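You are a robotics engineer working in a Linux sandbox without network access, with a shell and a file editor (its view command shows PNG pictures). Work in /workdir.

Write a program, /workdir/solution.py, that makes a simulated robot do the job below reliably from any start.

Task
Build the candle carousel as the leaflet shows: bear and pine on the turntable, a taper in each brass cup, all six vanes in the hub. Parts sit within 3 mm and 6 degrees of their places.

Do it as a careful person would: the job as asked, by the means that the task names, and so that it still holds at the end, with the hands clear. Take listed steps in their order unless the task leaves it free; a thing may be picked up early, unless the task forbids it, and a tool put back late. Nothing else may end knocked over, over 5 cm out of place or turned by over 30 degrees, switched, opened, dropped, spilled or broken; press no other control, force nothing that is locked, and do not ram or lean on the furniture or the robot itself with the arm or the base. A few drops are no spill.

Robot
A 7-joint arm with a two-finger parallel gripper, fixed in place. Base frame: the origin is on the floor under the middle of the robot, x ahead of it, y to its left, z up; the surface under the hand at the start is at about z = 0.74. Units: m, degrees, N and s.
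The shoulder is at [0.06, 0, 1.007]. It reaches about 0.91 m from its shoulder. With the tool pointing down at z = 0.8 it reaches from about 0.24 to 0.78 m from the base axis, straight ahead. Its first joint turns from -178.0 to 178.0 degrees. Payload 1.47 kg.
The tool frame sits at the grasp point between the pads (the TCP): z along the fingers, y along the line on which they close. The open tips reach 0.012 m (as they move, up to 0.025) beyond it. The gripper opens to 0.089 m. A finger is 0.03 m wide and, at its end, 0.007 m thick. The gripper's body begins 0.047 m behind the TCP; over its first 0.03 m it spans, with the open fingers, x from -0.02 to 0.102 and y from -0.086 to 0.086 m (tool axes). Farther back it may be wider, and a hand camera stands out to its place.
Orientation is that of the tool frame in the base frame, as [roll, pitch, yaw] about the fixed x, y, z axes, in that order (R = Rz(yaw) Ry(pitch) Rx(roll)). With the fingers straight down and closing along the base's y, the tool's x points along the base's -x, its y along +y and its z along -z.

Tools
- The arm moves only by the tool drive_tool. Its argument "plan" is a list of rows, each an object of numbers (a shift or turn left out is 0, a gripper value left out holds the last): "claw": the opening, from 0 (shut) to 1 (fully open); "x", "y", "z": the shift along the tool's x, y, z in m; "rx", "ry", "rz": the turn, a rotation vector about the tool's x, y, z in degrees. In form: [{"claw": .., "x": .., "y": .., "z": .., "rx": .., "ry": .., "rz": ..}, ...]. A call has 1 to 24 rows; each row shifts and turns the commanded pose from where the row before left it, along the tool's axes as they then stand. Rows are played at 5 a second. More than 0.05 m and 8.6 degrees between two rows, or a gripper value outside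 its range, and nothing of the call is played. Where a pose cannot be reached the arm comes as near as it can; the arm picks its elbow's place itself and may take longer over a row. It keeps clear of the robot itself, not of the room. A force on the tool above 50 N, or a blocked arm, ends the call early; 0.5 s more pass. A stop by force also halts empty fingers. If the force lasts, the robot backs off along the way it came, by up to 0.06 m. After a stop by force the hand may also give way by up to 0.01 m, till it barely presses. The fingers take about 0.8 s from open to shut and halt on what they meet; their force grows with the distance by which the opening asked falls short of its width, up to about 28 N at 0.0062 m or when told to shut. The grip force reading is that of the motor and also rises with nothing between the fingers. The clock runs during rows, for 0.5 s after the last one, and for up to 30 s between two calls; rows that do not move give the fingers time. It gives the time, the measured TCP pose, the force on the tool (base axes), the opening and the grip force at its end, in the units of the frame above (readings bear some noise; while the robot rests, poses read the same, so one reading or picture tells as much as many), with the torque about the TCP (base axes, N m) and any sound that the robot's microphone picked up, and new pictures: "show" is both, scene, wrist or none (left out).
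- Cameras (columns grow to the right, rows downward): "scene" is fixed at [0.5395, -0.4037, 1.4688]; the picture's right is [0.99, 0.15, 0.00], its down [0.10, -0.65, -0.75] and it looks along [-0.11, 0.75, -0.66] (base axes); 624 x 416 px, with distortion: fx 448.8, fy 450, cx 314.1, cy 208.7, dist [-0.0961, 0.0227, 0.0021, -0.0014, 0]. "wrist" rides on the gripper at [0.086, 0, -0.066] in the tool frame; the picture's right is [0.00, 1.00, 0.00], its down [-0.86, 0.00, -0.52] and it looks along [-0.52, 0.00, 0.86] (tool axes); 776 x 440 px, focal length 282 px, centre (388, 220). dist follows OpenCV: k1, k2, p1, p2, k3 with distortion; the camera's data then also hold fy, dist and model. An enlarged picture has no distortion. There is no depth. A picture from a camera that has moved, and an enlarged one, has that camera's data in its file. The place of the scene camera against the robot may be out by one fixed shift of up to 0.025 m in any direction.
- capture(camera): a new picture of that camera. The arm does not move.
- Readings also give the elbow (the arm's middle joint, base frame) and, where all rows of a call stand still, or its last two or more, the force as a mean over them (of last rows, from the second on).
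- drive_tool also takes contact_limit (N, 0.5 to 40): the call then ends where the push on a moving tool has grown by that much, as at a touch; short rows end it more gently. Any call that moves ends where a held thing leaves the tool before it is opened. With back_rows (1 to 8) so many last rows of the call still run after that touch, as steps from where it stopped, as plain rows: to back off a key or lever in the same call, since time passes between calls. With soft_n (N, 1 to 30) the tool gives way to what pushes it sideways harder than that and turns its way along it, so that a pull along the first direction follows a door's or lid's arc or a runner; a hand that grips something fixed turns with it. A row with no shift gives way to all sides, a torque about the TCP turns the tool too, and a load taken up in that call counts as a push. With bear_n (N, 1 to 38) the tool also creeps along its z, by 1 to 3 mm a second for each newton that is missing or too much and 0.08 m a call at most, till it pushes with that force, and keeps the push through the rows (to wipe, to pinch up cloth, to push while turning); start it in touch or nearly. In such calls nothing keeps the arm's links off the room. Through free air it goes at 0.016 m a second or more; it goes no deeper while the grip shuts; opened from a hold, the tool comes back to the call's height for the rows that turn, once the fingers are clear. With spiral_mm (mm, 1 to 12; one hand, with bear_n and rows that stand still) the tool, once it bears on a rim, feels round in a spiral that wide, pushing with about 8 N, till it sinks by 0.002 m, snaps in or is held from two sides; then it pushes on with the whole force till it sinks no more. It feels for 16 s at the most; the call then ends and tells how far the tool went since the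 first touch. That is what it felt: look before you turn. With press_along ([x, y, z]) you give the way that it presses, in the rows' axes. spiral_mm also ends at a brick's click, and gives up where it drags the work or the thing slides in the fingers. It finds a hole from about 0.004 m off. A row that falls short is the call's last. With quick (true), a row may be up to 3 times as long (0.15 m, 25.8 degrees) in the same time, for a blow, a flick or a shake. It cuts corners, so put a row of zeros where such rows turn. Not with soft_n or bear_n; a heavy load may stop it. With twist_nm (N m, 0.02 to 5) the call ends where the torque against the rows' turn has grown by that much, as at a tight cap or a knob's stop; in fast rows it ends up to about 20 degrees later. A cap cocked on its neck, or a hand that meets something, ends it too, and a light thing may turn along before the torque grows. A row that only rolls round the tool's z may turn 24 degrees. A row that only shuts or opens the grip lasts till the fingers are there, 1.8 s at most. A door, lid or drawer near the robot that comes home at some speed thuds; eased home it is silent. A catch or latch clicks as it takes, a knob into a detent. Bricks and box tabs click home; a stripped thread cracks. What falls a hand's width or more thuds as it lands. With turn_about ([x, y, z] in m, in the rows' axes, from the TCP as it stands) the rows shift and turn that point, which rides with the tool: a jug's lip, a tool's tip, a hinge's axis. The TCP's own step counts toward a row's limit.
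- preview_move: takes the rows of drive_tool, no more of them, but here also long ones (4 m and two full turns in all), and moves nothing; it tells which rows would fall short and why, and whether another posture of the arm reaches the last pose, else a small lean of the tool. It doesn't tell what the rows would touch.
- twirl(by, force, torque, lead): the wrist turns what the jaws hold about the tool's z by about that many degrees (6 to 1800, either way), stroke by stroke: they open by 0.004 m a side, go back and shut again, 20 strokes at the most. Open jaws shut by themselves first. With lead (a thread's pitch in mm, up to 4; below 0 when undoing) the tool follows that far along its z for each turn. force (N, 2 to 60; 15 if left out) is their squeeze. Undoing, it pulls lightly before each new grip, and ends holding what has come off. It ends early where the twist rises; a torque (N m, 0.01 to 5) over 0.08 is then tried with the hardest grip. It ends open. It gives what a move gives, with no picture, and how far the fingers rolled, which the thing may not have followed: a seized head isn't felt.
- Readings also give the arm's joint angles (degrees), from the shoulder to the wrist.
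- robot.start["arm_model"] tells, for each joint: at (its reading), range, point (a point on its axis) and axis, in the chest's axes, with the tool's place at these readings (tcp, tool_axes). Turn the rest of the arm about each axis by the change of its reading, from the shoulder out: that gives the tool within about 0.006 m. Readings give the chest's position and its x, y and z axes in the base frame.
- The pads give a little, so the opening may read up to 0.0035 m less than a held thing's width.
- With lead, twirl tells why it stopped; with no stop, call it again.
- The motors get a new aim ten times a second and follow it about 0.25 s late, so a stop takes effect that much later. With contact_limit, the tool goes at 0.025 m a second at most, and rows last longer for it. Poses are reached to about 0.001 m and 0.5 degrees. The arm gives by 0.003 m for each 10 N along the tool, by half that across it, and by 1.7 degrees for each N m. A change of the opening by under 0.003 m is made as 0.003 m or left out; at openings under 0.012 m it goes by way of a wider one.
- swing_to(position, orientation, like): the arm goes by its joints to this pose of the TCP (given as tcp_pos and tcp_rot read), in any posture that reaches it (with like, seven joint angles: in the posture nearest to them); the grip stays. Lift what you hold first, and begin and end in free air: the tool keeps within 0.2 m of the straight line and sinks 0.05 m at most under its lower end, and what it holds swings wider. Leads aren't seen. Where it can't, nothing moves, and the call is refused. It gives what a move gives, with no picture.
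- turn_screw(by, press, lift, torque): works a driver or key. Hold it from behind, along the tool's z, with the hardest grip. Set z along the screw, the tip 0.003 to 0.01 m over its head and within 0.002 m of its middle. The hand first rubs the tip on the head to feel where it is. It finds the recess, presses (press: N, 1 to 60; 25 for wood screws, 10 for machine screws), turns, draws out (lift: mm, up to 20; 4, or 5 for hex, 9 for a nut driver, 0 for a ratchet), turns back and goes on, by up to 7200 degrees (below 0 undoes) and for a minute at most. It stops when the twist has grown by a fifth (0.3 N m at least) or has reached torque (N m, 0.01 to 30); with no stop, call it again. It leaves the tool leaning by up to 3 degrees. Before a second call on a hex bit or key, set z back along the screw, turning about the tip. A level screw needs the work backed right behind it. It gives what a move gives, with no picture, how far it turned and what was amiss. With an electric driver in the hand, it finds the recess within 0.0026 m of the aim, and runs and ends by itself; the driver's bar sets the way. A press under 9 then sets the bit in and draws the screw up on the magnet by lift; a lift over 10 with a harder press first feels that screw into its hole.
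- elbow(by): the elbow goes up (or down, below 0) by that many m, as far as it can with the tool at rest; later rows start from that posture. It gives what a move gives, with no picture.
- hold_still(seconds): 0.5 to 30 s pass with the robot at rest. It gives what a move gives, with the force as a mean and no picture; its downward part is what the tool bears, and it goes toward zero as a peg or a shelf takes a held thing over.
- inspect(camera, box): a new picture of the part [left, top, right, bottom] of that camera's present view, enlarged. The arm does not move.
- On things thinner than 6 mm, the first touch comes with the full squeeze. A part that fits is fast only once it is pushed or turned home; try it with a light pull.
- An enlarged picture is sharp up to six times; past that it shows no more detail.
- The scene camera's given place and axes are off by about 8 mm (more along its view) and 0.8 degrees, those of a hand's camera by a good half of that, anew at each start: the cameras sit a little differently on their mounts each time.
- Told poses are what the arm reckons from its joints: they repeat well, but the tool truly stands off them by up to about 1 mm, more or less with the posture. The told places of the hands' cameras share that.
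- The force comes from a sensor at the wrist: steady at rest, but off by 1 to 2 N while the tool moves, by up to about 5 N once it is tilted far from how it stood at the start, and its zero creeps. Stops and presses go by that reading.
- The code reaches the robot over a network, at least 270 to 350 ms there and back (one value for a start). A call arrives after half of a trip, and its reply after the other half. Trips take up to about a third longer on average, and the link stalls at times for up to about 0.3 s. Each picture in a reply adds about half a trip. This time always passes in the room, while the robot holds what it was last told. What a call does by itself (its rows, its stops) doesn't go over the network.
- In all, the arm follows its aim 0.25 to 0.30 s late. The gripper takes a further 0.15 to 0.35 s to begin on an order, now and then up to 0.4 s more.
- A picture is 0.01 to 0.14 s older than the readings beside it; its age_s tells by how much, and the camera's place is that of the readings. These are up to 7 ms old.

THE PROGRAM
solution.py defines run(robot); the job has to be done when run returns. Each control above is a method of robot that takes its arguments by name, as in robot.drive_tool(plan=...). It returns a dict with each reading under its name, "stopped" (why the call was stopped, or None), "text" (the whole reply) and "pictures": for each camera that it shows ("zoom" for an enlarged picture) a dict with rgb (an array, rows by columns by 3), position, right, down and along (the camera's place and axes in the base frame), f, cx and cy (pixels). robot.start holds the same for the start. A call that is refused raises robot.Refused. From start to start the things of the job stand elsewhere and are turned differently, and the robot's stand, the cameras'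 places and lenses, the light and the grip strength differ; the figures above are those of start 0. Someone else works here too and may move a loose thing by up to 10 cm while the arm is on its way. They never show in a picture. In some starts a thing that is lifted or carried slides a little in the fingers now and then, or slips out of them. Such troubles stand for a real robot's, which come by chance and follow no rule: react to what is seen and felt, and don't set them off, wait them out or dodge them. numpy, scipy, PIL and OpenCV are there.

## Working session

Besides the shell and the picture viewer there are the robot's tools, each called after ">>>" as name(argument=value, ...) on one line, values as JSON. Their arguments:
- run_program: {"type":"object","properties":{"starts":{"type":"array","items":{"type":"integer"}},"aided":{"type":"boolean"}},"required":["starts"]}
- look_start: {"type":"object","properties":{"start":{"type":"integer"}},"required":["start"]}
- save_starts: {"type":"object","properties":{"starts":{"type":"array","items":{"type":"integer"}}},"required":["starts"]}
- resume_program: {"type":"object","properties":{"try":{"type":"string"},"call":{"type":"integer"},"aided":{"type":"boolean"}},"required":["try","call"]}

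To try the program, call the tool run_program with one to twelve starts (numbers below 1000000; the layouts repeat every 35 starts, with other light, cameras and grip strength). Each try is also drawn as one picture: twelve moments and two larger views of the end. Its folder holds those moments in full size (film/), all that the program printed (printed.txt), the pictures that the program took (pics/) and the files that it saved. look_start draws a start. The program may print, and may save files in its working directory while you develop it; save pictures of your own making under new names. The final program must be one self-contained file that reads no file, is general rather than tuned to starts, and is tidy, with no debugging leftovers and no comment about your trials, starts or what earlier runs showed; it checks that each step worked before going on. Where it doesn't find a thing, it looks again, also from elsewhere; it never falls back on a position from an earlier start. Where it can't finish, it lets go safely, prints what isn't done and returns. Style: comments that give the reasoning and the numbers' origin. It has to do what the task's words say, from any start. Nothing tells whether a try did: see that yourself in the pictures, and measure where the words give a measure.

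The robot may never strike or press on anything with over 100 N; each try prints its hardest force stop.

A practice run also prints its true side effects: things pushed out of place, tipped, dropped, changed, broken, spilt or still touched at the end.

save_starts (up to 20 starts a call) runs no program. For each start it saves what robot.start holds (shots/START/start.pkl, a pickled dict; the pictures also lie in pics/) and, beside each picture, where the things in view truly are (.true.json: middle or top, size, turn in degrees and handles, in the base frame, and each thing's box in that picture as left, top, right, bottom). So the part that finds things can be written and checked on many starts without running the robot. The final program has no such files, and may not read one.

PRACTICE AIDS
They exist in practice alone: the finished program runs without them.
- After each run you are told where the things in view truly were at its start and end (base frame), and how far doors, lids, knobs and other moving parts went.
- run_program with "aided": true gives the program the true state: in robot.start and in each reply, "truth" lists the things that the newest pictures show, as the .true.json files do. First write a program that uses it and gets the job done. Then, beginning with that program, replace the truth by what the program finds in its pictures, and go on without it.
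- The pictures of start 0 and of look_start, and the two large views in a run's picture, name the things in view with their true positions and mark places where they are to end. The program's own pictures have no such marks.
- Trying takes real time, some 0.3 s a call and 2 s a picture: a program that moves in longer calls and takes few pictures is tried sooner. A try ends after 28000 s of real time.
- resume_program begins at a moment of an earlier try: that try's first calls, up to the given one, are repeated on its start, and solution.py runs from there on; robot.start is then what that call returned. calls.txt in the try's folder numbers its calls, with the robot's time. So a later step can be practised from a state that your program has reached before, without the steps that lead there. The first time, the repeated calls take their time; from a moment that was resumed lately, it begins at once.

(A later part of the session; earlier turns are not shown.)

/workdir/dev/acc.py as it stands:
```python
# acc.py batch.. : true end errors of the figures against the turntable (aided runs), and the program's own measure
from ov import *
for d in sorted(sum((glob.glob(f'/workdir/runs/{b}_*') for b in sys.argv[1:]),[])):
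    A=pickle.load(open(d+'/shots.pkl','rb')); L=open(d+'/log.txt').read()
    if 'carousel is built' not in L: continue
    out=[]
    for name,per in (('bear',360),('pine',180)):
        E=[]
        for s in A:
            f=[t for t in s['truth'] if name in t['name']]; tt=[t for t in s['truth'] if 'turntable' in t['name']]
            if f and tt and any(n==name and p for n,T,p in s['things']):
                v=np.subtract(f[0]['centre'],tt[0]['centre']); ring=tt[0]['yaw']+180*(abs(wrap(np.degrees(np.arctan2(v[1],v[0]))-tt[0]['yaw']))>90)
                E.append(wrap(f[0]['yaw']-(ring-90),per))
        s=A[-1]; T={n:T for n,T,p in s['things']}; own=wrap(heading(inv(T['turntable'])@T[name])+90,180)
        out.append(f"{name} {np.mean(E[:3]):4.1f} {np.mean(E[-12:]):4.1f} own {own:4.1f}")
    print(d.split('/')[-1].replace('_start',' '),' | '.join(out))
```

>>> run_program(starts=[280,290,291,293,294,297,267,273,274,284,285,289], aided=true)

```text
start 280: the program ran to its end; ended at 1199 s after 665 calls; force stops 0; side effects: none; picture: runs/027_start280/film.png
truly, at the start (base frame, m): carousel base middle [0.341, 0.336, 0.779], turned -38.0 degrees; carousel turntable middle [-0.003, 0.664, 0.815], turned 71.0 degrees; fretwork bear middle [0.301, 0.696, 0.762], turned -132.0 degrees; fretwork pine middle [0.142, 0.605, 0.774], turned 31.0 degrees; beeswax taper middle [0.675, 0.023, 0.788], turned -30.0 degrees; beeswax taper middle [0.702, 0.071, 0.788], turned -30.0 degrees; beeswax taper middle [0.73, 0.119, 0.788], turned -30.0 degrees; vane hub middle [0.561, 0.213, 0.749], turned 51.0 degrees; carousel vane middle [0.05, 0.469, 0.747], turned -83.0 degrees; carousel vane middle [0.229, 0.596, 0.747], turned 32.0 degrees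; carousel vane middle [0.188, 0.49, 0.763], turned 136.0 degrees; carousel vane middle [0.424, 0.055, 0.763], turned -40.0 degrees; carousel vane middle [0.466, 0.105, 0.763], turned -40.0 degrees; carousel vane middle [0.508, 0.155, 0.763], turned -40.0 degrees; vane holder middle [0.436, 0.13, 0.752], turned -40.0 degrees; candle block middle [0.702, 0.071, 0.751], turned 60.0 degrees
truly, at the end (base frame, m): carousel base middle [0.341, 0.336, 0.779], turned -38.0 degrees; carousel turntable middle [0.341, 0.336, 0.843], turned 137.0 degrees; fretwork bear middle [0.367, 0.307, 0.796], turned -134.0 degrees; fretwork pine middle [0.312, 0.363, 0.808], turned 48.0 degrees; beeswax taper middle [0.247, 0.349, 0.807], turned -37.0 degrees; beeswax taper middle [0.399, 0.41, 0.807], turned -8.0 degrees; beeswax taper middle [0.377, 0.249, 0.807], turned 147.0 degrees; vane hub middle [0.341, 0.335, 0.912], turned 136.0 degrees; carousel vane middle [0.29, 0.384, 0.921], turned 136.0 degrees; carousel vane middle [0.409, 0.356, 0.921], turned 16.0 degrees; carousel vane middle [0.324, 0.267, 0.921], turned -103.0 degrees; carousel vane middle [0.273, 0.316, 0.921], turned -164.0 degrees; carousel vane middle [0.358, 0.404, 0.921], turned 77.0 degrees; carousel vane middle [0.393, 0.287, 0.921], turned -44.0 degrees; vane holder middle [0.17, 0.415, 0.752], turned 135.0 degrees
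The carousel is built.

start 290: the program ran to its end; ended at 1441 s after 728 calls; force stops 0; side effects: none; picture: runs/027_start290/film.png
truly, at the start (base frame, m): carousel base middle [0.41, 0.339, 0.779], turned -43.0 degrees; carousel turntable middle [0.118, 0.583, 0.815], turned -45.0 degrees; fretwork bear middle [0.32, 0.682, 0.762], turned 164.0 degrees; fretwork pine middle [0.21, 0.632, 0.774], turned -113.0 degrees; beeswax taper middle [0.698, -0.016, 0.788], turned -44.0 degrees; beeswax taper middle [0.736, 0.024, 0.788], turned -44.0 degrees; beeswax taper middle [0.775, 0.063, 0.788], turned -44.0 degrees; vane hub middle [0.714, 0.166, 0.749], turned -178.0 degrees; carousel vane middle [0.182, 0.436, 0.763], turned 143.0 degrees; carousel vane middle [0.221, 0.488, 0.763], turned 143.0 degrees; carousel vane middle [0.5, 0.54, 0.747], turned -17.0 degrees; carousel vane middle [0.588, 0.422, 0.747], turned 128.0 degrees; carousel vane middle [0.585, 0.119, 0.747], turned 10.0 degrees; carousel vane middle [0.812, 0.343, 0.747], turned -55.0 degrees; vane holder middle [0.534, 0.208, 0.752], turned -45.0 degrees; vane holder middle [0.253, 0.465, 0.752], turned 143.0 degrees
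truly, at the end (base frame, m): carousel base middle [0.41, 0.339, 0.779], turned -43.0 degrees; carousel turntable middle [0.41, 0.338, 0.843], turned -47.0 degrees; fretwork bear middle [0.435, 0.307, 0.796], turned -137.0 degrees; fretwork pine middle [0.383, 0.367, 0.808], turned -136.0 degrees; beeswax taper middle [0.438, 0.249, 0.807], turned -56.0 degrees; beeswax taper middle [0.475, 0.407, 0.807], turned -119.0 degrees; beeswax taper middle [0.319, 0.359, 0.807], turned -147.0 degrees; vane hub middle [0.41, 0.339, 0.912], turned -46.0 degrees; carousel vane middle [0.43, 0.407, 0.921], turned 74.0 degrees; carousel vane middle [0.459, 0.287, 0.921], turned -46.0 degrees; carousel vane middle [0.361, 0.39, 0.921], turned 134.0 degrees; carousel vane middle [0.479, 0.355, 0.921], turned 14.0 degrees; carousel vane middle [0.341, 0.322, 0.921], turned -166.0 degrees; carousel vane middle [0.39, 0.271, 0.921], turned -106.0 degrees; vane holder middle [0.534, 0.208, 0.752], turned -45.0 degrees
The carousel is built.

start 291: the program ran to its end; ended at 2437 s after 1206 calls; force stops 0; side effects: none; picture: runs/027_start291/film.png
truly, at the start (base frame, m): carousel base middle [0.396, 0.255, 0.779], turned -45.0 degrees; carousel turntable middle [0.028, 0.53, 0.815], turned -29.0 degrees; fretwork bear middle [0.164, 0.587, 0.762], turned 174.0 degrees; fretwork pine middle [0.188, 0.51, 0.774], turned -53.0 degrees; beeswax taper middle [0.671, -0.163, 0.788], turned -21.0 degrees; beeswax taper middle [0.69, -0.111, 0.788], turned -21.0 degrees; beeswax taper middle [0.71, -0.06, 0.788], turned -21.0 degrees; vane hub middle [0.57, 0.05, 0.749], turned -51.0 degrees; carousel vane middle [0.317, 0.682, 0.747], turned 125.0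 degrees; carousel vane middle [0.365, 0.469, 0.747], turned -172.0 degrees; carousel vane middle [0.252, 0.437, 0.763], turned 125.0 degrees; carousel vane middle [0.426, 0.017, 0.746], turned 0.0 degrees; carousel vane middle [0.72, 0.099, 0.747], turned -70.0 degrees; carousel vane middle [0.639, 0.212, 0.747], turned -79.0 degrees; vane holder middle [0.499, 0.102, 0.752], turned -45.0 degrees; vane holder middle [0.222, 0.367, 0.752], turned 125.0 degrees
truly, at the end (base frame, m): carousel base middle [0.471, 0.305, 0.779], turned -47.0 degrees; carousel turntable middle [0.471, 0.305, 0.843], turned 125.0 degrees; fretwork bear middle [0.49, 0.27, 0.796], turned -144.0 degrees; fretwork pine middle [0.448, 0.337, 0.808], turned 36.0 degrees; beeswax taper middle [0.54, 0.369, 0.807], turned -69.0 degrees; beeswax taper middle [0.381, 0.333, 0.807], turned -97.0 degrees; beeswax taper middle [0.491, 0.214, 0.807], turned 21.0 degrees; vane hub middle [0.471, 0.305, 0.912], turned 128.0 degrees; carousel vane middle [0.427, 0.361, 0.921], turned 128.0 degrees; carousel vane middle [0.497, 0.371, 0.921], turned 68.0 degrees; carousel vane middle [0.444, 0.239, 0.921], turned -112.0 degrees; carousel vane middle [0.426, 0.017, 0.746], turned 0.0 degrees; carousel vane middle [0.514, 0.249, 0.921], turned -52.0 degrees; carousel vane middle [0.541, 0.314, 0.921], turned 8.0 degrees; vane holder middle [0.222, 0.367, 0.752], turned 125.0 degrees
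Not built in: vane.

start 293: the program ran to its end; ended at 1233 s after 660 calls; force stops 0; side effects: none; picture: runs/027_start293/film.png
truly, at the start (base frame, m): carousel base middle [0.415, 0.329, 0.779], turned -48.0 degrees; carousel turntable middle [0.073, 0.635, 0.815], turned 141.0 degrees; fretwork bear middle [0.24, 0.766, 0.762], turned -159.0 degrees; fretwork pine middle [0.174, 0.566, 0.774], turned 157.0 degrees; beeswax taper middle [0.611, -0.045, 0.788], turned -36.0 degrees; beeswax taper middle [0.644, 0.0, 0.788], turned -36.0 degrees; beeswax taper middle [0.677, 0.044, 0.788], turned -36.0 degrees; vane hub middle [0.511, 0.03, 0.749], turned -166.0 degrees; carousel vane middle [0.186, 0.412, 0.763], turned 133.0 degrees; carousel vane middle [0.234, 0.456, 0.763], turned 133.0 degrees; carousel vane middle [0.328, 0.576, 0.747], turned 156.0 degrees; carousel vane middle [0.694, 0.235, 0.747], turned -46.0 degrees; carousel vane middle [0.527, 0.145, 0.763], turned -45.0 degrees; carousel vane middle [0.646, 0.166, 0.747], turned -60.0 degrees; vane holder middle [0.499, 0.173, 0.752], turned -45.0 degrees; candle block middle [0.644, 0.0, 0.751], turned 54.0 degrees
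truly, at the end (base frame, m): carousel base middle [0.415, 0.329, 0.779], turned -48.0 degrees; carousel turntable middle [0.415, 0.329, 0.843], turned 128.0 degrees; fretwork bear middle [0.394, 0.362, 0.796], turned 39.0 degrees; fretwork pine middle [0.439, 0.298, 0.808], turned 39.0 degrees; beeswax taper middle [0.435, 0.237, 0.807], turned -117.0 degrees; beeswax taper middle [0.326, 0.357, 0.807], turned 128.0 degrees; beeswax taper middle [0.485, 0.393, 0.807], turned -54.0 degrees; vane hub middle [0.415, 0.329, 0.912], turned -166.0 degrees; carousel vane middle [0.346, 0.311, 0.921], turned -166.0 degrees; carousel vane middle [0.464, 0.278, 0.921], turned -46.0 degrees; carousel vane middle [0.366, 0.38, 0.921], turned 134.0 degrees; carousel vane middle [0.396, 0.26, 0.921], turned -106.0 degrees; carousel vane middle [0.435, 0.397, 0.921], turned 74.0 degrees; carousel vane middle [0.484, 0.347, 0.921], turned 14.0 degrees; vane holder middle [0.499, 0.173, 0.752], turned -45.0 degrees; vane holder middle [0.261, 0.426, 0.752], turned 133.0 degrees
The carousel is built.

start 294: the program ran to its end; ended at 929 s after 517 calls; force stops 0; side effects: none; picture: runs/027_start294/film.png
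truly, at the start (base frame, m): carousel base middle [0.383, 0.222, 0.779], turned -43.0 degrees; carousel turntable middle [0.16, 0.679, 0.815], turned 26.0 degrees; fretwork bear middle [0.377, 0.569, 0.762], turned -130.0 degrees; fretwork pine middle [0.445, 0.438, 0.774], turned -29.0 degrees; beeswax taper middle [0.617, -0.119, 0.788], turned -53.0 degrees; beeswax taper middle [0.661, -0.086, 0.788], turned -53.0 degrees; beeswax taper middle [0.705, -0.053, 0.788], turned -53.0 degrees; vane hub middle [0.769, 0.045, 0.749], turned -134.0 degrees; carousel vane middle [0.101, 0.419, 0.747], turned -105.0 degrees; carousel vane middle [0.278, 0.565, 0.747], turned -113.0 degrees; carousel vane middle [0.274, 0.407, 0.763], turned 129.0 degrees; carousel vane middle [0.67, 0.127, 0.747], turned 51.0 degrees; carousel vane middle [0.537, 0.06, 0.763], turned -48.0 degrees; carousel vane middle [0.552, -0.054, 0.747], turned 41.0 degrees; vane holder middle [0.247, 0.336, 0.752], turned 129.0 degrees
truly, at the end (base frame, m): carousel base middle [0.382, 0.222, 0.779], turned -43.0 degrees; carousel turntable middle [0.382, 0.222, 0.843], turned 124.0 degrees; fretwork bear middle [0.364, 0.257, 0.796], turned 34.0 degrees; fretwork pine middle [0.404, 0.19, 0.808], turned 34.0 degrees; beeswax taper middle [0.291, 0.243, 0.807], turned 25.0 degrees; beeswax taper middle [0.41, 0.132, 0.807], turned 114.0 degrees; beeswax taper middle [0.446, 0.29, 0.807], turned -35.0 degrees; vane hub middle [0.382, 0.222, 0.912], turned 12.0 degrees; carousel vane middle [0.405, 0.29, 0.921], turned 72.0 degrees; carousel vane middle [0.313, 0.208, 0.921], turned -168.0 degrees; carousel vane middle [0.43, 0.17, 0.921], turned -48.0 degrees; carousel vane middle [0.452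, 0.237, 0.921], turned 12.0 degrees; carousel vane middle [0.36, 0.155, 0.921], turned -108.0 degrees; carousel vane middle [0.335, 0.275, 0.921], turned 132.0 degrees; vane holder middle [0.247, 0.335, 0.752], turned 129.0 degrees
The carousel is built.

start 297: the program ran to its end; ended at 1269 s after 652 calls; force stops 0; side effects: none; picture: runs/027_start297/film.png
truly, at the start (base frame, m): carousel base middle [0.319, 0.388, 0.779], turned -46.0 degrees; carousel turntable middle [-0.012, 0.601, 0.815], turned -46.0 degrees; fretwork bear middle [0.062, 0.784, 0.762], turned 122.0 degrees; fretwork pine middle [0.269, 0.628, 0.774], turned -89.0 degrees; beeswax taper middle [0.529, -0.033, 0.788], turned -13.0 degrees; beeswax taper middle [0.542, 0.021, 0.788], turned -13.0 degrees; beeswax taper middle [0.555, 0.074, 0.788], turned -13.0 degrees; vane hub middle [0.64, 0.264, 0.749], turned -138.0 degrees; carousel vane middle [0.044, 0.452, 0.763], turned 121.0 degrees; carousel vane middle [0.173, 0.513, 0.75], turned 163.0 degrees; carousel vane middle [-0.062, 0.747, 0.747], turned -171.0 degrees; carousel vane middle [0.407, 0.116, 0.747], turned 76.0 degrees; carousel vane middle [0.506, 0.305, 0.747], turned -9.0 degrees; carousel vane middle [0.446, 0.211, 0.763], turned -45.0 degrees; vane holder middle [0.12, 0.453, 0.752], turned 121.0 degrees; vane holder middle [0.372, 0.192, 0.752], turned -45.0 degrees
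truly, at the end (base frame, m): carousel base middle [0.319, 0.388, 0.779], turned -46.0 degrees; carousel turntable middle [0.318, 0.388, 0.843], turned -33.0 degrees; fretwork bear middle [0.35, 0.364, 0.796], turned -124.0 degrees; fretwork pine middle [0.285, 0.409, 0.808], turned -123.0 degrees; beeswax taper middle [0.387, 0.454, 0.807], turned 32.0 degrees; beeswax taper middle [0.342, 0.297, 0.807], turned 0.0 degrees; beeswax taper middle [0.229, 0.414, 0.807], turned 91.0 degrees; vane hub middle [0.318, 0.388, 0.912], turned -155.0 degrees; carousel vane middle [0.254, 0.358, 0.921], turned -155.0 degrees; carousel vane middle [0.383, 0.418, 0.921], turned 25.0 degrees; carousel vane middle [0.377, 0.347, 0.921], turned -35.0 degrees; carousel vane middle [0.312, 0.317, 0.921], turned -95.0 degrees; carousel vane middle [0.26, 0.428, 0.921], turned 145.0 degrees; carousel vane middle [0.325, 0.458, 0.921], turned 85.0 degrees; vane holder middle [0.12, 0.452, 0.752], turned 122.0 degrees; vane holder middle [0.372, 0.192, 0.752], turned -45.0 degrees
The carousel is built.

start 267: the program ran to its end; ended at 1029 s after 564 calls; force stops 0; side effects: none; picture: runs/027_start267/film.png
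truly, at the start (base frame, m): carousel base middle [0.412, 0.257, 0.779], turned -46.0 degrees; carousel turntable middle [0.189, 0.583, 0.815], turned -39.0 degrees; fretwork bear middle [0.283, 0.683, 0.762], turned 166.0 degrees; fretwork pine middle [0.394, 0.625, 0.774], turned -12.0 degrees; beeswax taper middle [0.754, -0.059, 0.788], turned -14.0 degrees; beeswax taper middle [0.768, -0.006, 0.788], turned -14.0 degrees; beeswax taper middle [0.782, 0.047, 0.788], turned -14.0 degrees; vane hub middle [0.622, 0.016, 0.749], turned 141.0 degrees; carousel vane middle [0.228, 0.361, 0.752], turned 38.0 degrees; carousel vane middle [0.316, 0.465, 0.748], turned -17.0 degrees; carousel vane middle [0.496, 0.459, 0.747], turned -54.0 degrees; carousel vane middle [0.516, 0.064, 0.763], turned -45.0 degrees; carousel vane middle [0.562, 0.11, 0.763], turned -45.0 degrees; carousel vane middle [0.695, 0.232, 0.747], turned 17.0 degrees; vane holder middle [0.283, 0.375, 0.752], turned 132.0 degrees
truly, at the end (base frame, m): carousel base middle [0.412, 0.257, 0.779], turned -47.0 degrees; carousel turntable middle [0.412, 0.257, 0.843], turned 126.0 degrees; fretwork bear middle [0.432, 0.222, 0.796], turned -146.0 degrees; fretwork pine middle [0.389, 0.289, 0.808], turned -142.0 degrees; beeswax taper middle [0.481, 0.322, 0.807], turned 179.0 degrees; beeswax taper middle [0.322, 0.283, 0.807], turned -2.0 degrees; beeswax taper middle [0.434, 0.166, 0.807], turned -153.0 degrees; vane hub middle [0.412, 0.257, 0.912], turned 64.0 degrees; carousel vane middle [0.381, 0.193, 0.921], turned -116.0 degrees; carousel vane middle [0.452, 0.198, 0.921], turned -56.0 degrees; carousel vane middle [0.341, 0.251, 0.921], turned -176.0 degrees; carousel vane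 middle [0.482, 0.262, 0.921], turned 4.0 degrees; carousel vane middle [0.372, 0.315, 0.921], turned 124.0 degrees; carousel vane middle [0.443, 0.32, 0.921], turned 64.0 degrees; vane holder middle [0.283, 0.375, 0.752], turned 132.0 degrees; vane holder middle [0.535, 0.137, 0.752], turned -45.0 degrees
The carousel is built.

start 273: the program ran to its end; ended at 1173 s after 584 calls; force stops 0; side effects: none; picture: runs/027_start273/film.png
truly, at the start (base frame, m): carousel base middle [0.31, 0.305, 0.779], turned -49.0 degrees; carousel turntable middle [0.009, 0.604, 0.815], turned -138.0 degrees; fretwork bear middle [0.279, 0.701, 0.762], turned 56.0 degrees; fretwork pine middle [0.173, 0.748, 0.774], turned -20.0 degrees; beeswax taper middle [0.531, -0.047, 0.788], turned -50.0 degrees; beeswax taper middle [0.573, -0.012, 0.788], turned -50.0 degrees; beeswax taper middle [0.615, 0.024, 0.788], turned -50.0 degrees; vane hub middle [0.737, 0.153, 0.749], turned -55.0 degrees; carousel vane middle [0.096, 0.415, 0.749], turned 38.0 degrees; carousel vane middle [0.223, 0.604, 0.747], turned -2.0 degrees; carousel vane middle [0.191, 0.502, 0.763], turned 135.0 degrees; carousel vane middle [0.446, 0.045, 0.747], turned 88.0 degrees; carousel vane middle [0.619, 0.162, 0.747], turned -116.0 degrees; carousel vane middle [0.349, 0.519, 0.747], turned 127.0 degrees; vane holder middle [0.428, 0.173, 0.752], turned -45.0 degrees; candle block middle [0.573, -0.012, 0.751], turned 40.0 degrees
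truly, at the end (base frame, m): carousel base middle [0.31, 0.305, 0.779], turned -49.0 degrees; carousel turntable middle [0.31, 0.305, 0.843], turned -39.0 degrees; fretwork bear middle [0.338, 0.278, 0.796], turned -130.0 degrees; fretwork pine middle [0.279, 0.331, 0.808], turned 51.0 degrees; beeswax taper middle [0.221, 0.336, 0.807], turned -39.0 degrees; beeswax taper middle [0.327, 0.213, 0.807], turned -41.0 degrees; beeswax taper middle [0.381, 0.366, 0.807], turned 80.0 degrees; vane hub middle [0.309, 0.305, 0.912], turned -37.0 degrees; carousel vane middle [0.244, 0.277, 0.921], turned -157.0 degrees; carousel vane middle [0.375, 0.332, 0.921], turned 23.0 degrees; carousel vane middle [0.319, 0.376, 0.921], turned 83.0 degrees; carousel vane middle [0.301, 0.235, 0.921], turned -97.0 degrees; carousel vane middle [0.366, 0.263, 0.921], turned -37.0 degrees; carousel vane middle [0.253, 0.348, 0.921], turned 143.0 degrees; vane holder middle [0.428, 0.173, 0.752], turned -45.0 degrees; carousel leaflet middle [0.597, 0.548, 0.873], turned -52.0 degrees
The carousel is built.

start 274: the program ran to its end; ended at 984 s after 558 calls; force stops 0; side effects: none; picture: runs/027_start274/film.png
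truly, at the start (base frame, m): carousel base middle [0.304, 0.39, 0.779], turned -44.0 degrees; fretwork bear middle [0.173, 0.81, 0.762], turned 157.0 degrees; fretwork pine middle [0.269, 0.683, 0.774], turned 22.0 degrees; beeswax taper middle [0.546, 0.033, 0.788], turned -44.0 degrees; beeswax taper middle [0.584, 0.073, 0.788], turned -44.0 degrees; beeswax taper middle [0.622, 0.112, 0.788], turned -44.0 degrees; vane hub middle [0.701, 0.024, 0.749], turned -115.0 degrees; carousel vane middle [0.055, 0.48, 0.763], turned 137.0 degrees; carousel vane middle [0.099, 0.527, 0.763], turned 137.0 degrees; carousel vane middle [0.203, 0.627, 0.747], turned 122.0 degrees; carousel vane middle [0.575, 0.377, 0.747], turned -135.0 degrees; carousel vane middle [0.451, 0.117, 0.747], turned 117.0 degrees; carousel vane middle [0.645, 0.263, 0.747], turned 19.0 degrees; vane holder middle [0.428, 0.244, 0.752], turned -45.0 degrees; vane holder middle [0.128, 0.5, 0.752], turned 137.0 degrees
truly, at the end (base frame, m): carousel base middle [0.304, 0.39, 0.779], turned -44.0 degrees; carousel turntable middle [0.304, 0.39, 0.843], turned -33.0 degrees; fretwork bear middle [0.335, 0.366, 0.796], turned -123.0 degrees; fretwork pine middle [0.271, 0.411, 0.808], turned -123.0 degrees; beeswax taper middle [0.213, 0.413, 0.807], turned -85.0 degrees; beeswax taper middle [0.33, 0.3, 0.807], turned -87.0 degrees; beeswax taper middle [0.369, 0.458, 0.807], turned -30.0 degrees; vane hub middle [0.305, 0.39, 0.912], turned -151.0 degrees; carousel vane middle [0.306, 0.461, 0.921], turned 89.0 degrees; carousel vane middle [0.242, 0.356, 0.921], turned -151.0 degrees; carousel vane middle [0.303, 0.319, 0.921], turned -91.0 degrees; carousel vane middle [0.367, 0.425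, 0.921], turned 29.0 degrees; carousel vane middle [0.244, 0.427, 0.921], turned 149.0 degrees; carousel vane middle [0.365, 0.353, 0.921], turned -31.0 degrees; vane holder middle [0.128, 0.499, 0.752], turned 136.0 degrees; vane holder middle [0.428, 0.244, 0.752], turned -45.0 degrees
The carousel is built.

start 284: the program ran to its end; ended at 1215 s after 626 calls; force stops 0; side effects: none; picture: runs/027_start284/film.png
truly, at the start (base frame, m): carousel base middle [0.407, 0.01, 0.779], turned -87.0 degrees; carousel turntable middle [0.29, 0.511, 0.815], turned 8.0 degrees; fretwork bear middle [0.546, 0.462, 0.762], turned -18.0 degrees; fretwork pine middle [0.426, 0.423, 0.774], turned 102.0 degrees; beeswax taper middle [0.309, -0.461, 0.788], turned -80.0 degrees; beeswax taper middle [0.363, -0.452, 0.788], turned -80.0 degrees; beeswax taper middle [0.417, -0.442, 0.788], turned -80.0 degrees; vane hub middle [0.414, -0.354, 0.749], turned -3.0 degrees; carousel vane middle [0.465, 0.268, 0.751], turned -121.0 degrees; carousel vane middle [0.326, 0.218, 0.756], turned -160.0 degrees; carousel vane middle [0.587, 0.368, 0.747], turned 5.0 degrees; carousel vane middle [0.317, -0.284, 0.747], turned -81.0 degrees; carousel vane middle [0.592, -0.159, 0.747], turned -90.0 degrees; carousel vane middle [0.46, -0.237, 0.751], turned 114.0 degrees; carousel leaflet middle [0.734, 0.073, 0.873], turned -90.0 degrees; vane holder middle [0.388, -0.177, 0.752], turned -97.0 degrees
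truly, at the end (base frame, m): carousel base middle [0.407, 0.01, 0.779], turned -87.0 degrees; carousel turntable middle [0.407, 0.01, 0.843], turned -89.0 degrees; fretwork bear middle [0.404, -0.029, 0.796], turned -180.0 degrees; fretwork pine middle [0.406, 0.05, 0.808], turned 1.0 degrees; beeswax taper middle [0.363, -0.074, 0.807], turned -27.0 degrees; beeswax taper middle [0.356, 0.088, 0.807], turned 12.0 degrees; beeswax taper middle [0.5, 0.014, 0.807], turned 42.0 degrees; vane hub middle [0.406, 0.011, 0.912], turned 90.0 degrees; carousel vane middle [0.468, -0.025, 0.921], turned -30.0 degrees; carousel vane middle [0.344, -0.024, 0.921], turned -150.0 degrees; carousel vane middle [0.345, 0.047, 0.921], turned 150.0 degrees; carousel vane middle [0.407, 0.082, 0.921], turned 90.0 degrees; carousel vane middle [0.406, -0.06, 0.921], turned -90.0 degrees; carousel vane middle [0.468, 0.046, 0.921], turned 30.0 degrees; vane holder middle [0.388, -0.177, 0.752], turned -97.0 degrees; carousel leaflet middle [0.734, 0.073, 0.873], turned -90.0 degrees
The carousel is built.

start 285: the program ran to its end; ended at 1421 s after 718 calls; force stops 0; side effects: none; picture: runs/027_start285/film.png
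truly, at the start (base frame, m): carousel base middle [0.513, 0.307, 0.779], turned -46.0 degrees; carousel turntable middle [0.127, 0.559, 0.815], turned -40.0 degrees; fretwork bear middle [0.287, 0.623, 0.762], turned -38.0 degrees; fretwork pine middle [0.277, 0.538, 0.774], turned 92.0 degrees; beeswax taper middle [0.742, -0.063, 0.788], turned -45.0 degrees; beeswax taper middle [0.781, -0.024, 0.788], turned -45.0 degrees; beeswax taper middle [0.82, 0.014, 0.788], turned -45.0 degrees; vane hub middle [0.923, -0.015, 0.749], turned -125.0 degrees; carousel vane middle [0.248, 0.418, 0.747], turned -154.0 degrees; carousel vane middle [0.479, 0.515, 0.747], turned 45.0 degrees; carousel vane middle [0.421, 0.561, 0.747], turned 49.0 degrees; carousel vane middle [0.638, 0.013, 0.747], turned -62.0 degrees; carousel vane middle [0.628, 0.13, 0.763], turned -43.0 degrees; carousel vane middle [0.765, 0.144, 0.747], turned -32.0 degrees; vane holder middle [0.599, 0.157, 0.752], turned -43.0 degrees
truly, at the end (base frame, m): carousel base middle [0.473, 0.252, 0.779], turned -41.0 degrees; carousel turntable middle [0.473, 0.252, 0.843], turned 123.0 degrees; fretwork bear middle [0.491, 0.217, 0.796], turned -146.0 degrees; fretwork pine middle [0.451, 0.285, 0.808], turned 32.0 degrees; beeswax taper middle [0.535, 0.322, 0.807], turned 4.0 degrees; beeswax taper middle [0.503, 0.163, 0.807], turned 132.0 degrees; beeswax taper middle [0.38, 0.271, 0.807], turned -148.0 degrees; vane hub middle [0.473, 0.252, 0.912], turned -121.0 degrees; carousel vane middle [0.507, 0.19, 0.921], turned -61.0 degrees; carousel vane middle [0.402, 0.254, 0.921], turned 179.0 degrees; carousel vane middle [0.544, 0.251, 0.921], turned -1.0 degrees; carousel vane middle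 [0.437, 0.191, 0.921], turned -121.0 degrees; carousel vane middle [0.439, 0.314, 0.921], turned 119.0 degrees; carousel vane middle [0.51, 0.313, 0.921], turned 59.0 degrees; vane holder middle [0.35, 0.393, 0.752], turned 135.0 degrees
The carousel is built.

start 289: the program ran to its end; ended at 1253 s after 654 calls; force stops 0; side effects: none; picture: runs/027_start289/film.png
truly, at the start (base frame, m): carousel base middle [0.38, 0.37, 0.779], turned -46.0 degrees; carousel turntable middle [0.004, 0.707, 0.815], turned 113.0 degrees; fretwork bear middle [0.16, 0.576, 0.762], turned 173.0 degrees; fretwork pine middle [0.455, 0.526, 0.774], turned 66.0 degrees; beeswax taper middle [0.671, 0.073, 0.788], turned -54.0 degrees; beeswax taper middle [0.716, 0.105, 0.788], turned -54.0 degrees; beeswax taper middle [0.76, 0.138, 0.788], turned -54.0 degrees; vane hub middle [0.541, 0.029, 0.749], turned -54.0 degrees; carousel vane middle [0.264, 0.259, 0.747], turned -53.0 degrees; carousel vane middle [0.225, 0.492, 0.757], turned -121.0 degrees; carousel vane middle [0.131, 0.82, 0.747], turned 123.0 degrees; carousel vane middle [0.442, 0.117, 0.749], turned -8.0 degrees; carousel vane middle [0.524, 0.198, 0.751], turned 167.0 degrees; carousel vane middle [0.59, 0.298, 0.747], turned 124.0 degrees; vane holder middle [0.463, 0.208, 0.752], turned -45.0 degrees; vane holder middle [0.22, 0.457, 0.752], turned 131.0 degrees
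truly, at the end (base frame, m): carousel base middle [0.38, 0.37, 0.779], turned -46.0 degrees; carousel turntable middle [0.38, 0.37, 0.843], turned -43.0 degrees; fretwork bear middle [0.406, 0.34, 0.796], turned -134.0 degrees; fretwork pine middle [0.351, 0.397, 0.808], turned 47.0 degrees; beeswax taper middle [0.29, 0.397, 0.807], turned 50.0 degrees; beeswax taper middle [0.448, 0.434, 0.807], turned -9.0 degrees; beeswax taper middle [0.402, 0.278, 0.807], turned -161.0 degrees; vane hub middle [0.38, 0.37, 0.912], turned -104.0 degrees; carousel vane middle [0.329, 0.419, 0.921], turned 136.0 degrees; carousel vane middle [0.448, 0.389, 0.921], turned 16.0 degrees; carousel vane middle [0.311, 0.351, 0.921], turned -164.0 degrees; carousel vane middle [0.397, 0.439, 0.921], turned 76.0 degrees; carousel vane middle [0.362, 0.301, 0.921], turned -104.0 degrees; carousel vane middle [0.43, 0.32, 0.921], turned -44.0 degrees; vane holder middle [0.22, 0.457, 0.752], turned 131.0 degrees; vane holder middle [0.463, 0.208, 0.752], turned -45.0 degrees
The carousel is built.
```

```bash
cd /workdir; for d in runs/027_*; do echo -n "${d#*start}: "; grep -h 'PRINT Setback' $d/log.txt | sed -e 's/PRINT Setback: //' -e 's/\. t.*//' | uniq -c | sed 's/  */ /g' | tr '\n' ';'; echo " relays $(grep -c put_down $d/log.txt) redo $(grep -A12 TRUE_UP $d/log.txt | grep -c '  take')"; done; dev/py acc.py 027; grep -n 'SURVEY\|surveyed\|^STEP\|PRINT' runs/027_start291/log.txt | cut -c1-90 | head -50
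```

```text
267:  relays 2 redo 0
273:  relays 3 redo 0
274:  relays 2 redo 0
280:  1 there is no place to look from; 1 the bear is not where it was; relays 2 redo 0
284:  1 the fingers did not shut on the hub; relays 1 redo 0
285:  relays 8 redo 0
289:  1 a vane is no longer where it was; relays 3 redo 0
290:  2 the fingers did not shut on the vane; relays 5 redo 0
291:  1 a base is no longer where it was; 1 the fingers did not shut on the vane; 17 the base is not to be seen; relays 11 redo 0
293:  1 the turntable slipped out of the fingers; 1 the bear is not where it was; relays 2 redo 0
294:  relays 0 redo 0
297:  1 something was in the way to the hub; 1 the vane cannot be pushed that way; relays 1 redo 0
027 267 bear -2.0 -2.0 own -2.1 | pine  2.0  2.0 own  1.6
027 273 bear -1.0 -1.0 own  0.3 | pine  0.0  0.0 own  0.7
027 274 bear  0.0  0.0 own -0.0 | pine  0.0  0.0 own  0.7
027 280 bear -1.0 -1.0 own -1.7 | pine  1.0  1.0 own  1.0
027 284 bear -1.0 -1.0 own -1.6 | pine  0.0  0.0 own -0.9
027 285 bear  1.0  1.0 own -0.2 | pine -1.0 -1.0 own -2.8
027 289 bear -1.0 -1.0 own -1.6 | pine  0.0  0.0 own  0.1
027 290 bear  0.0  0.0 own  1.1 | pine  1.0  1.0 own  1.7
027 293 bear  1.0  1.0 own  1.0 | pine  1.0  1.0 own -0.1
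027 294 bear -1.0  0.0 own -0.6 | pine  0.0  0.0 own  0.3
027 297 bear -2.0 -1.0 own -0.4 | pine  0.0  0.0 own  0.7
4:SURVEY t 4.8
57:  surveyed 40s missing [] strangers 0
58:STEP turntable t 101.2 call 41
71:PRINT Setback: a base is no longer where it was. t 114.8 call 50
75:SURVEY t 120.4
197:  surveyed 80s missing [] strangers 0
198:STEP turntable t 269.9 call 107
258:STEP bear t 355.4 call 142
351:STEP pine t 456.7 call 197
390:STEP pine t 503.7 call 222
428:STEP pine t 548.2 call 246
466:STEP pine t 594.4 call 270
505:STEP pine t 646.5 call 295
583:STEP taper t 727.0 call 340
653:STEP taper t 798.5 call 375
724:STEP taper t 866.7 call 412
787:STEP hub t 925.7 call 446
832:STEP hub t 1017.2 call 477
873:STEP hub t 1079.8 call 504
913:STEP hub t 1151.5 call 530
952:STEP hub t 1209.4 call 555
1017:STEP vane t 1276.9 call 589
1084:STEP vane t 1366.8 call 624
1142:STEP vane t 1446.4 call 652
1187:STEP vane t 1523.2 call 681
1242:STEP vane t 1575.6 call 707
1281:STEP vane t 1635.8 call 733
1335:STEP vane t 1686.9 call 759
1380:STEP vane t 1760.5 call 790
1436:STEP vane t 1814.3 call 819
1465:PRINT Setback: the fingers did not shut on the vane. t 1856.5 call 840
1470:SURVEY t 1863.0
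1489:PRINT Setback: the base is not to be seen. t 1887.3 call 862
1492:SURVEY t 1895.1
1513:PRINT Setback: the base is not to be seen. t 1922.7 call 884
1516:SURVEY t 1930.1
1537:PRINT Setback: the base is not to be seen. t 1954.1 call 906
1540:SURVEY t 1961.9
1559:PRINT Setback: the base is not to be seen. t 1987.6 call 926
1562:SURVEY t 1995.4
1583:PRINT Setback: the base is not to be seen. t 2020.7 call 948
1586:SURVEY t 2028.1
1607:PRINT Setback: the base is not to be seen. t 2053.6 call 970
1610:SURVEY t 2061.7
1629:PRINT Setback: the base is not to be seen. t 2086.9 call 990
1632:SURVEY t 2094.7
1653:PRINT Setback: the base is not to be seen. t 2119.8 call 1012
1656:SURVEY t 2127.5
1677:PRINT Setback: the base is not to be seen. t 2153.4 call 1034
1680:SURVEY t 2161.5
```

```bash
cd /workdir && wc -l src/*.py && ls runs | tail -15
```

```text
    24 src/00_head.py
    67 src/10_geometry.py
   172 src/20_shape.py
   173 src/30_kit.py
   235 src/40_arm.py
   543 src/50_vision.py
   443 src/60_scene.py
   615 src/70_planning.py
   238 src/80_lookout.py
   331 src/90_builder.py
  2841 total
026_start249
026_start250
026_start251
027_start267
027_start273
027_start274
027_start280
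027_start284
027_start285
027_start289
027_start290
027_start291
027_start293
027_start294
027_start297
```

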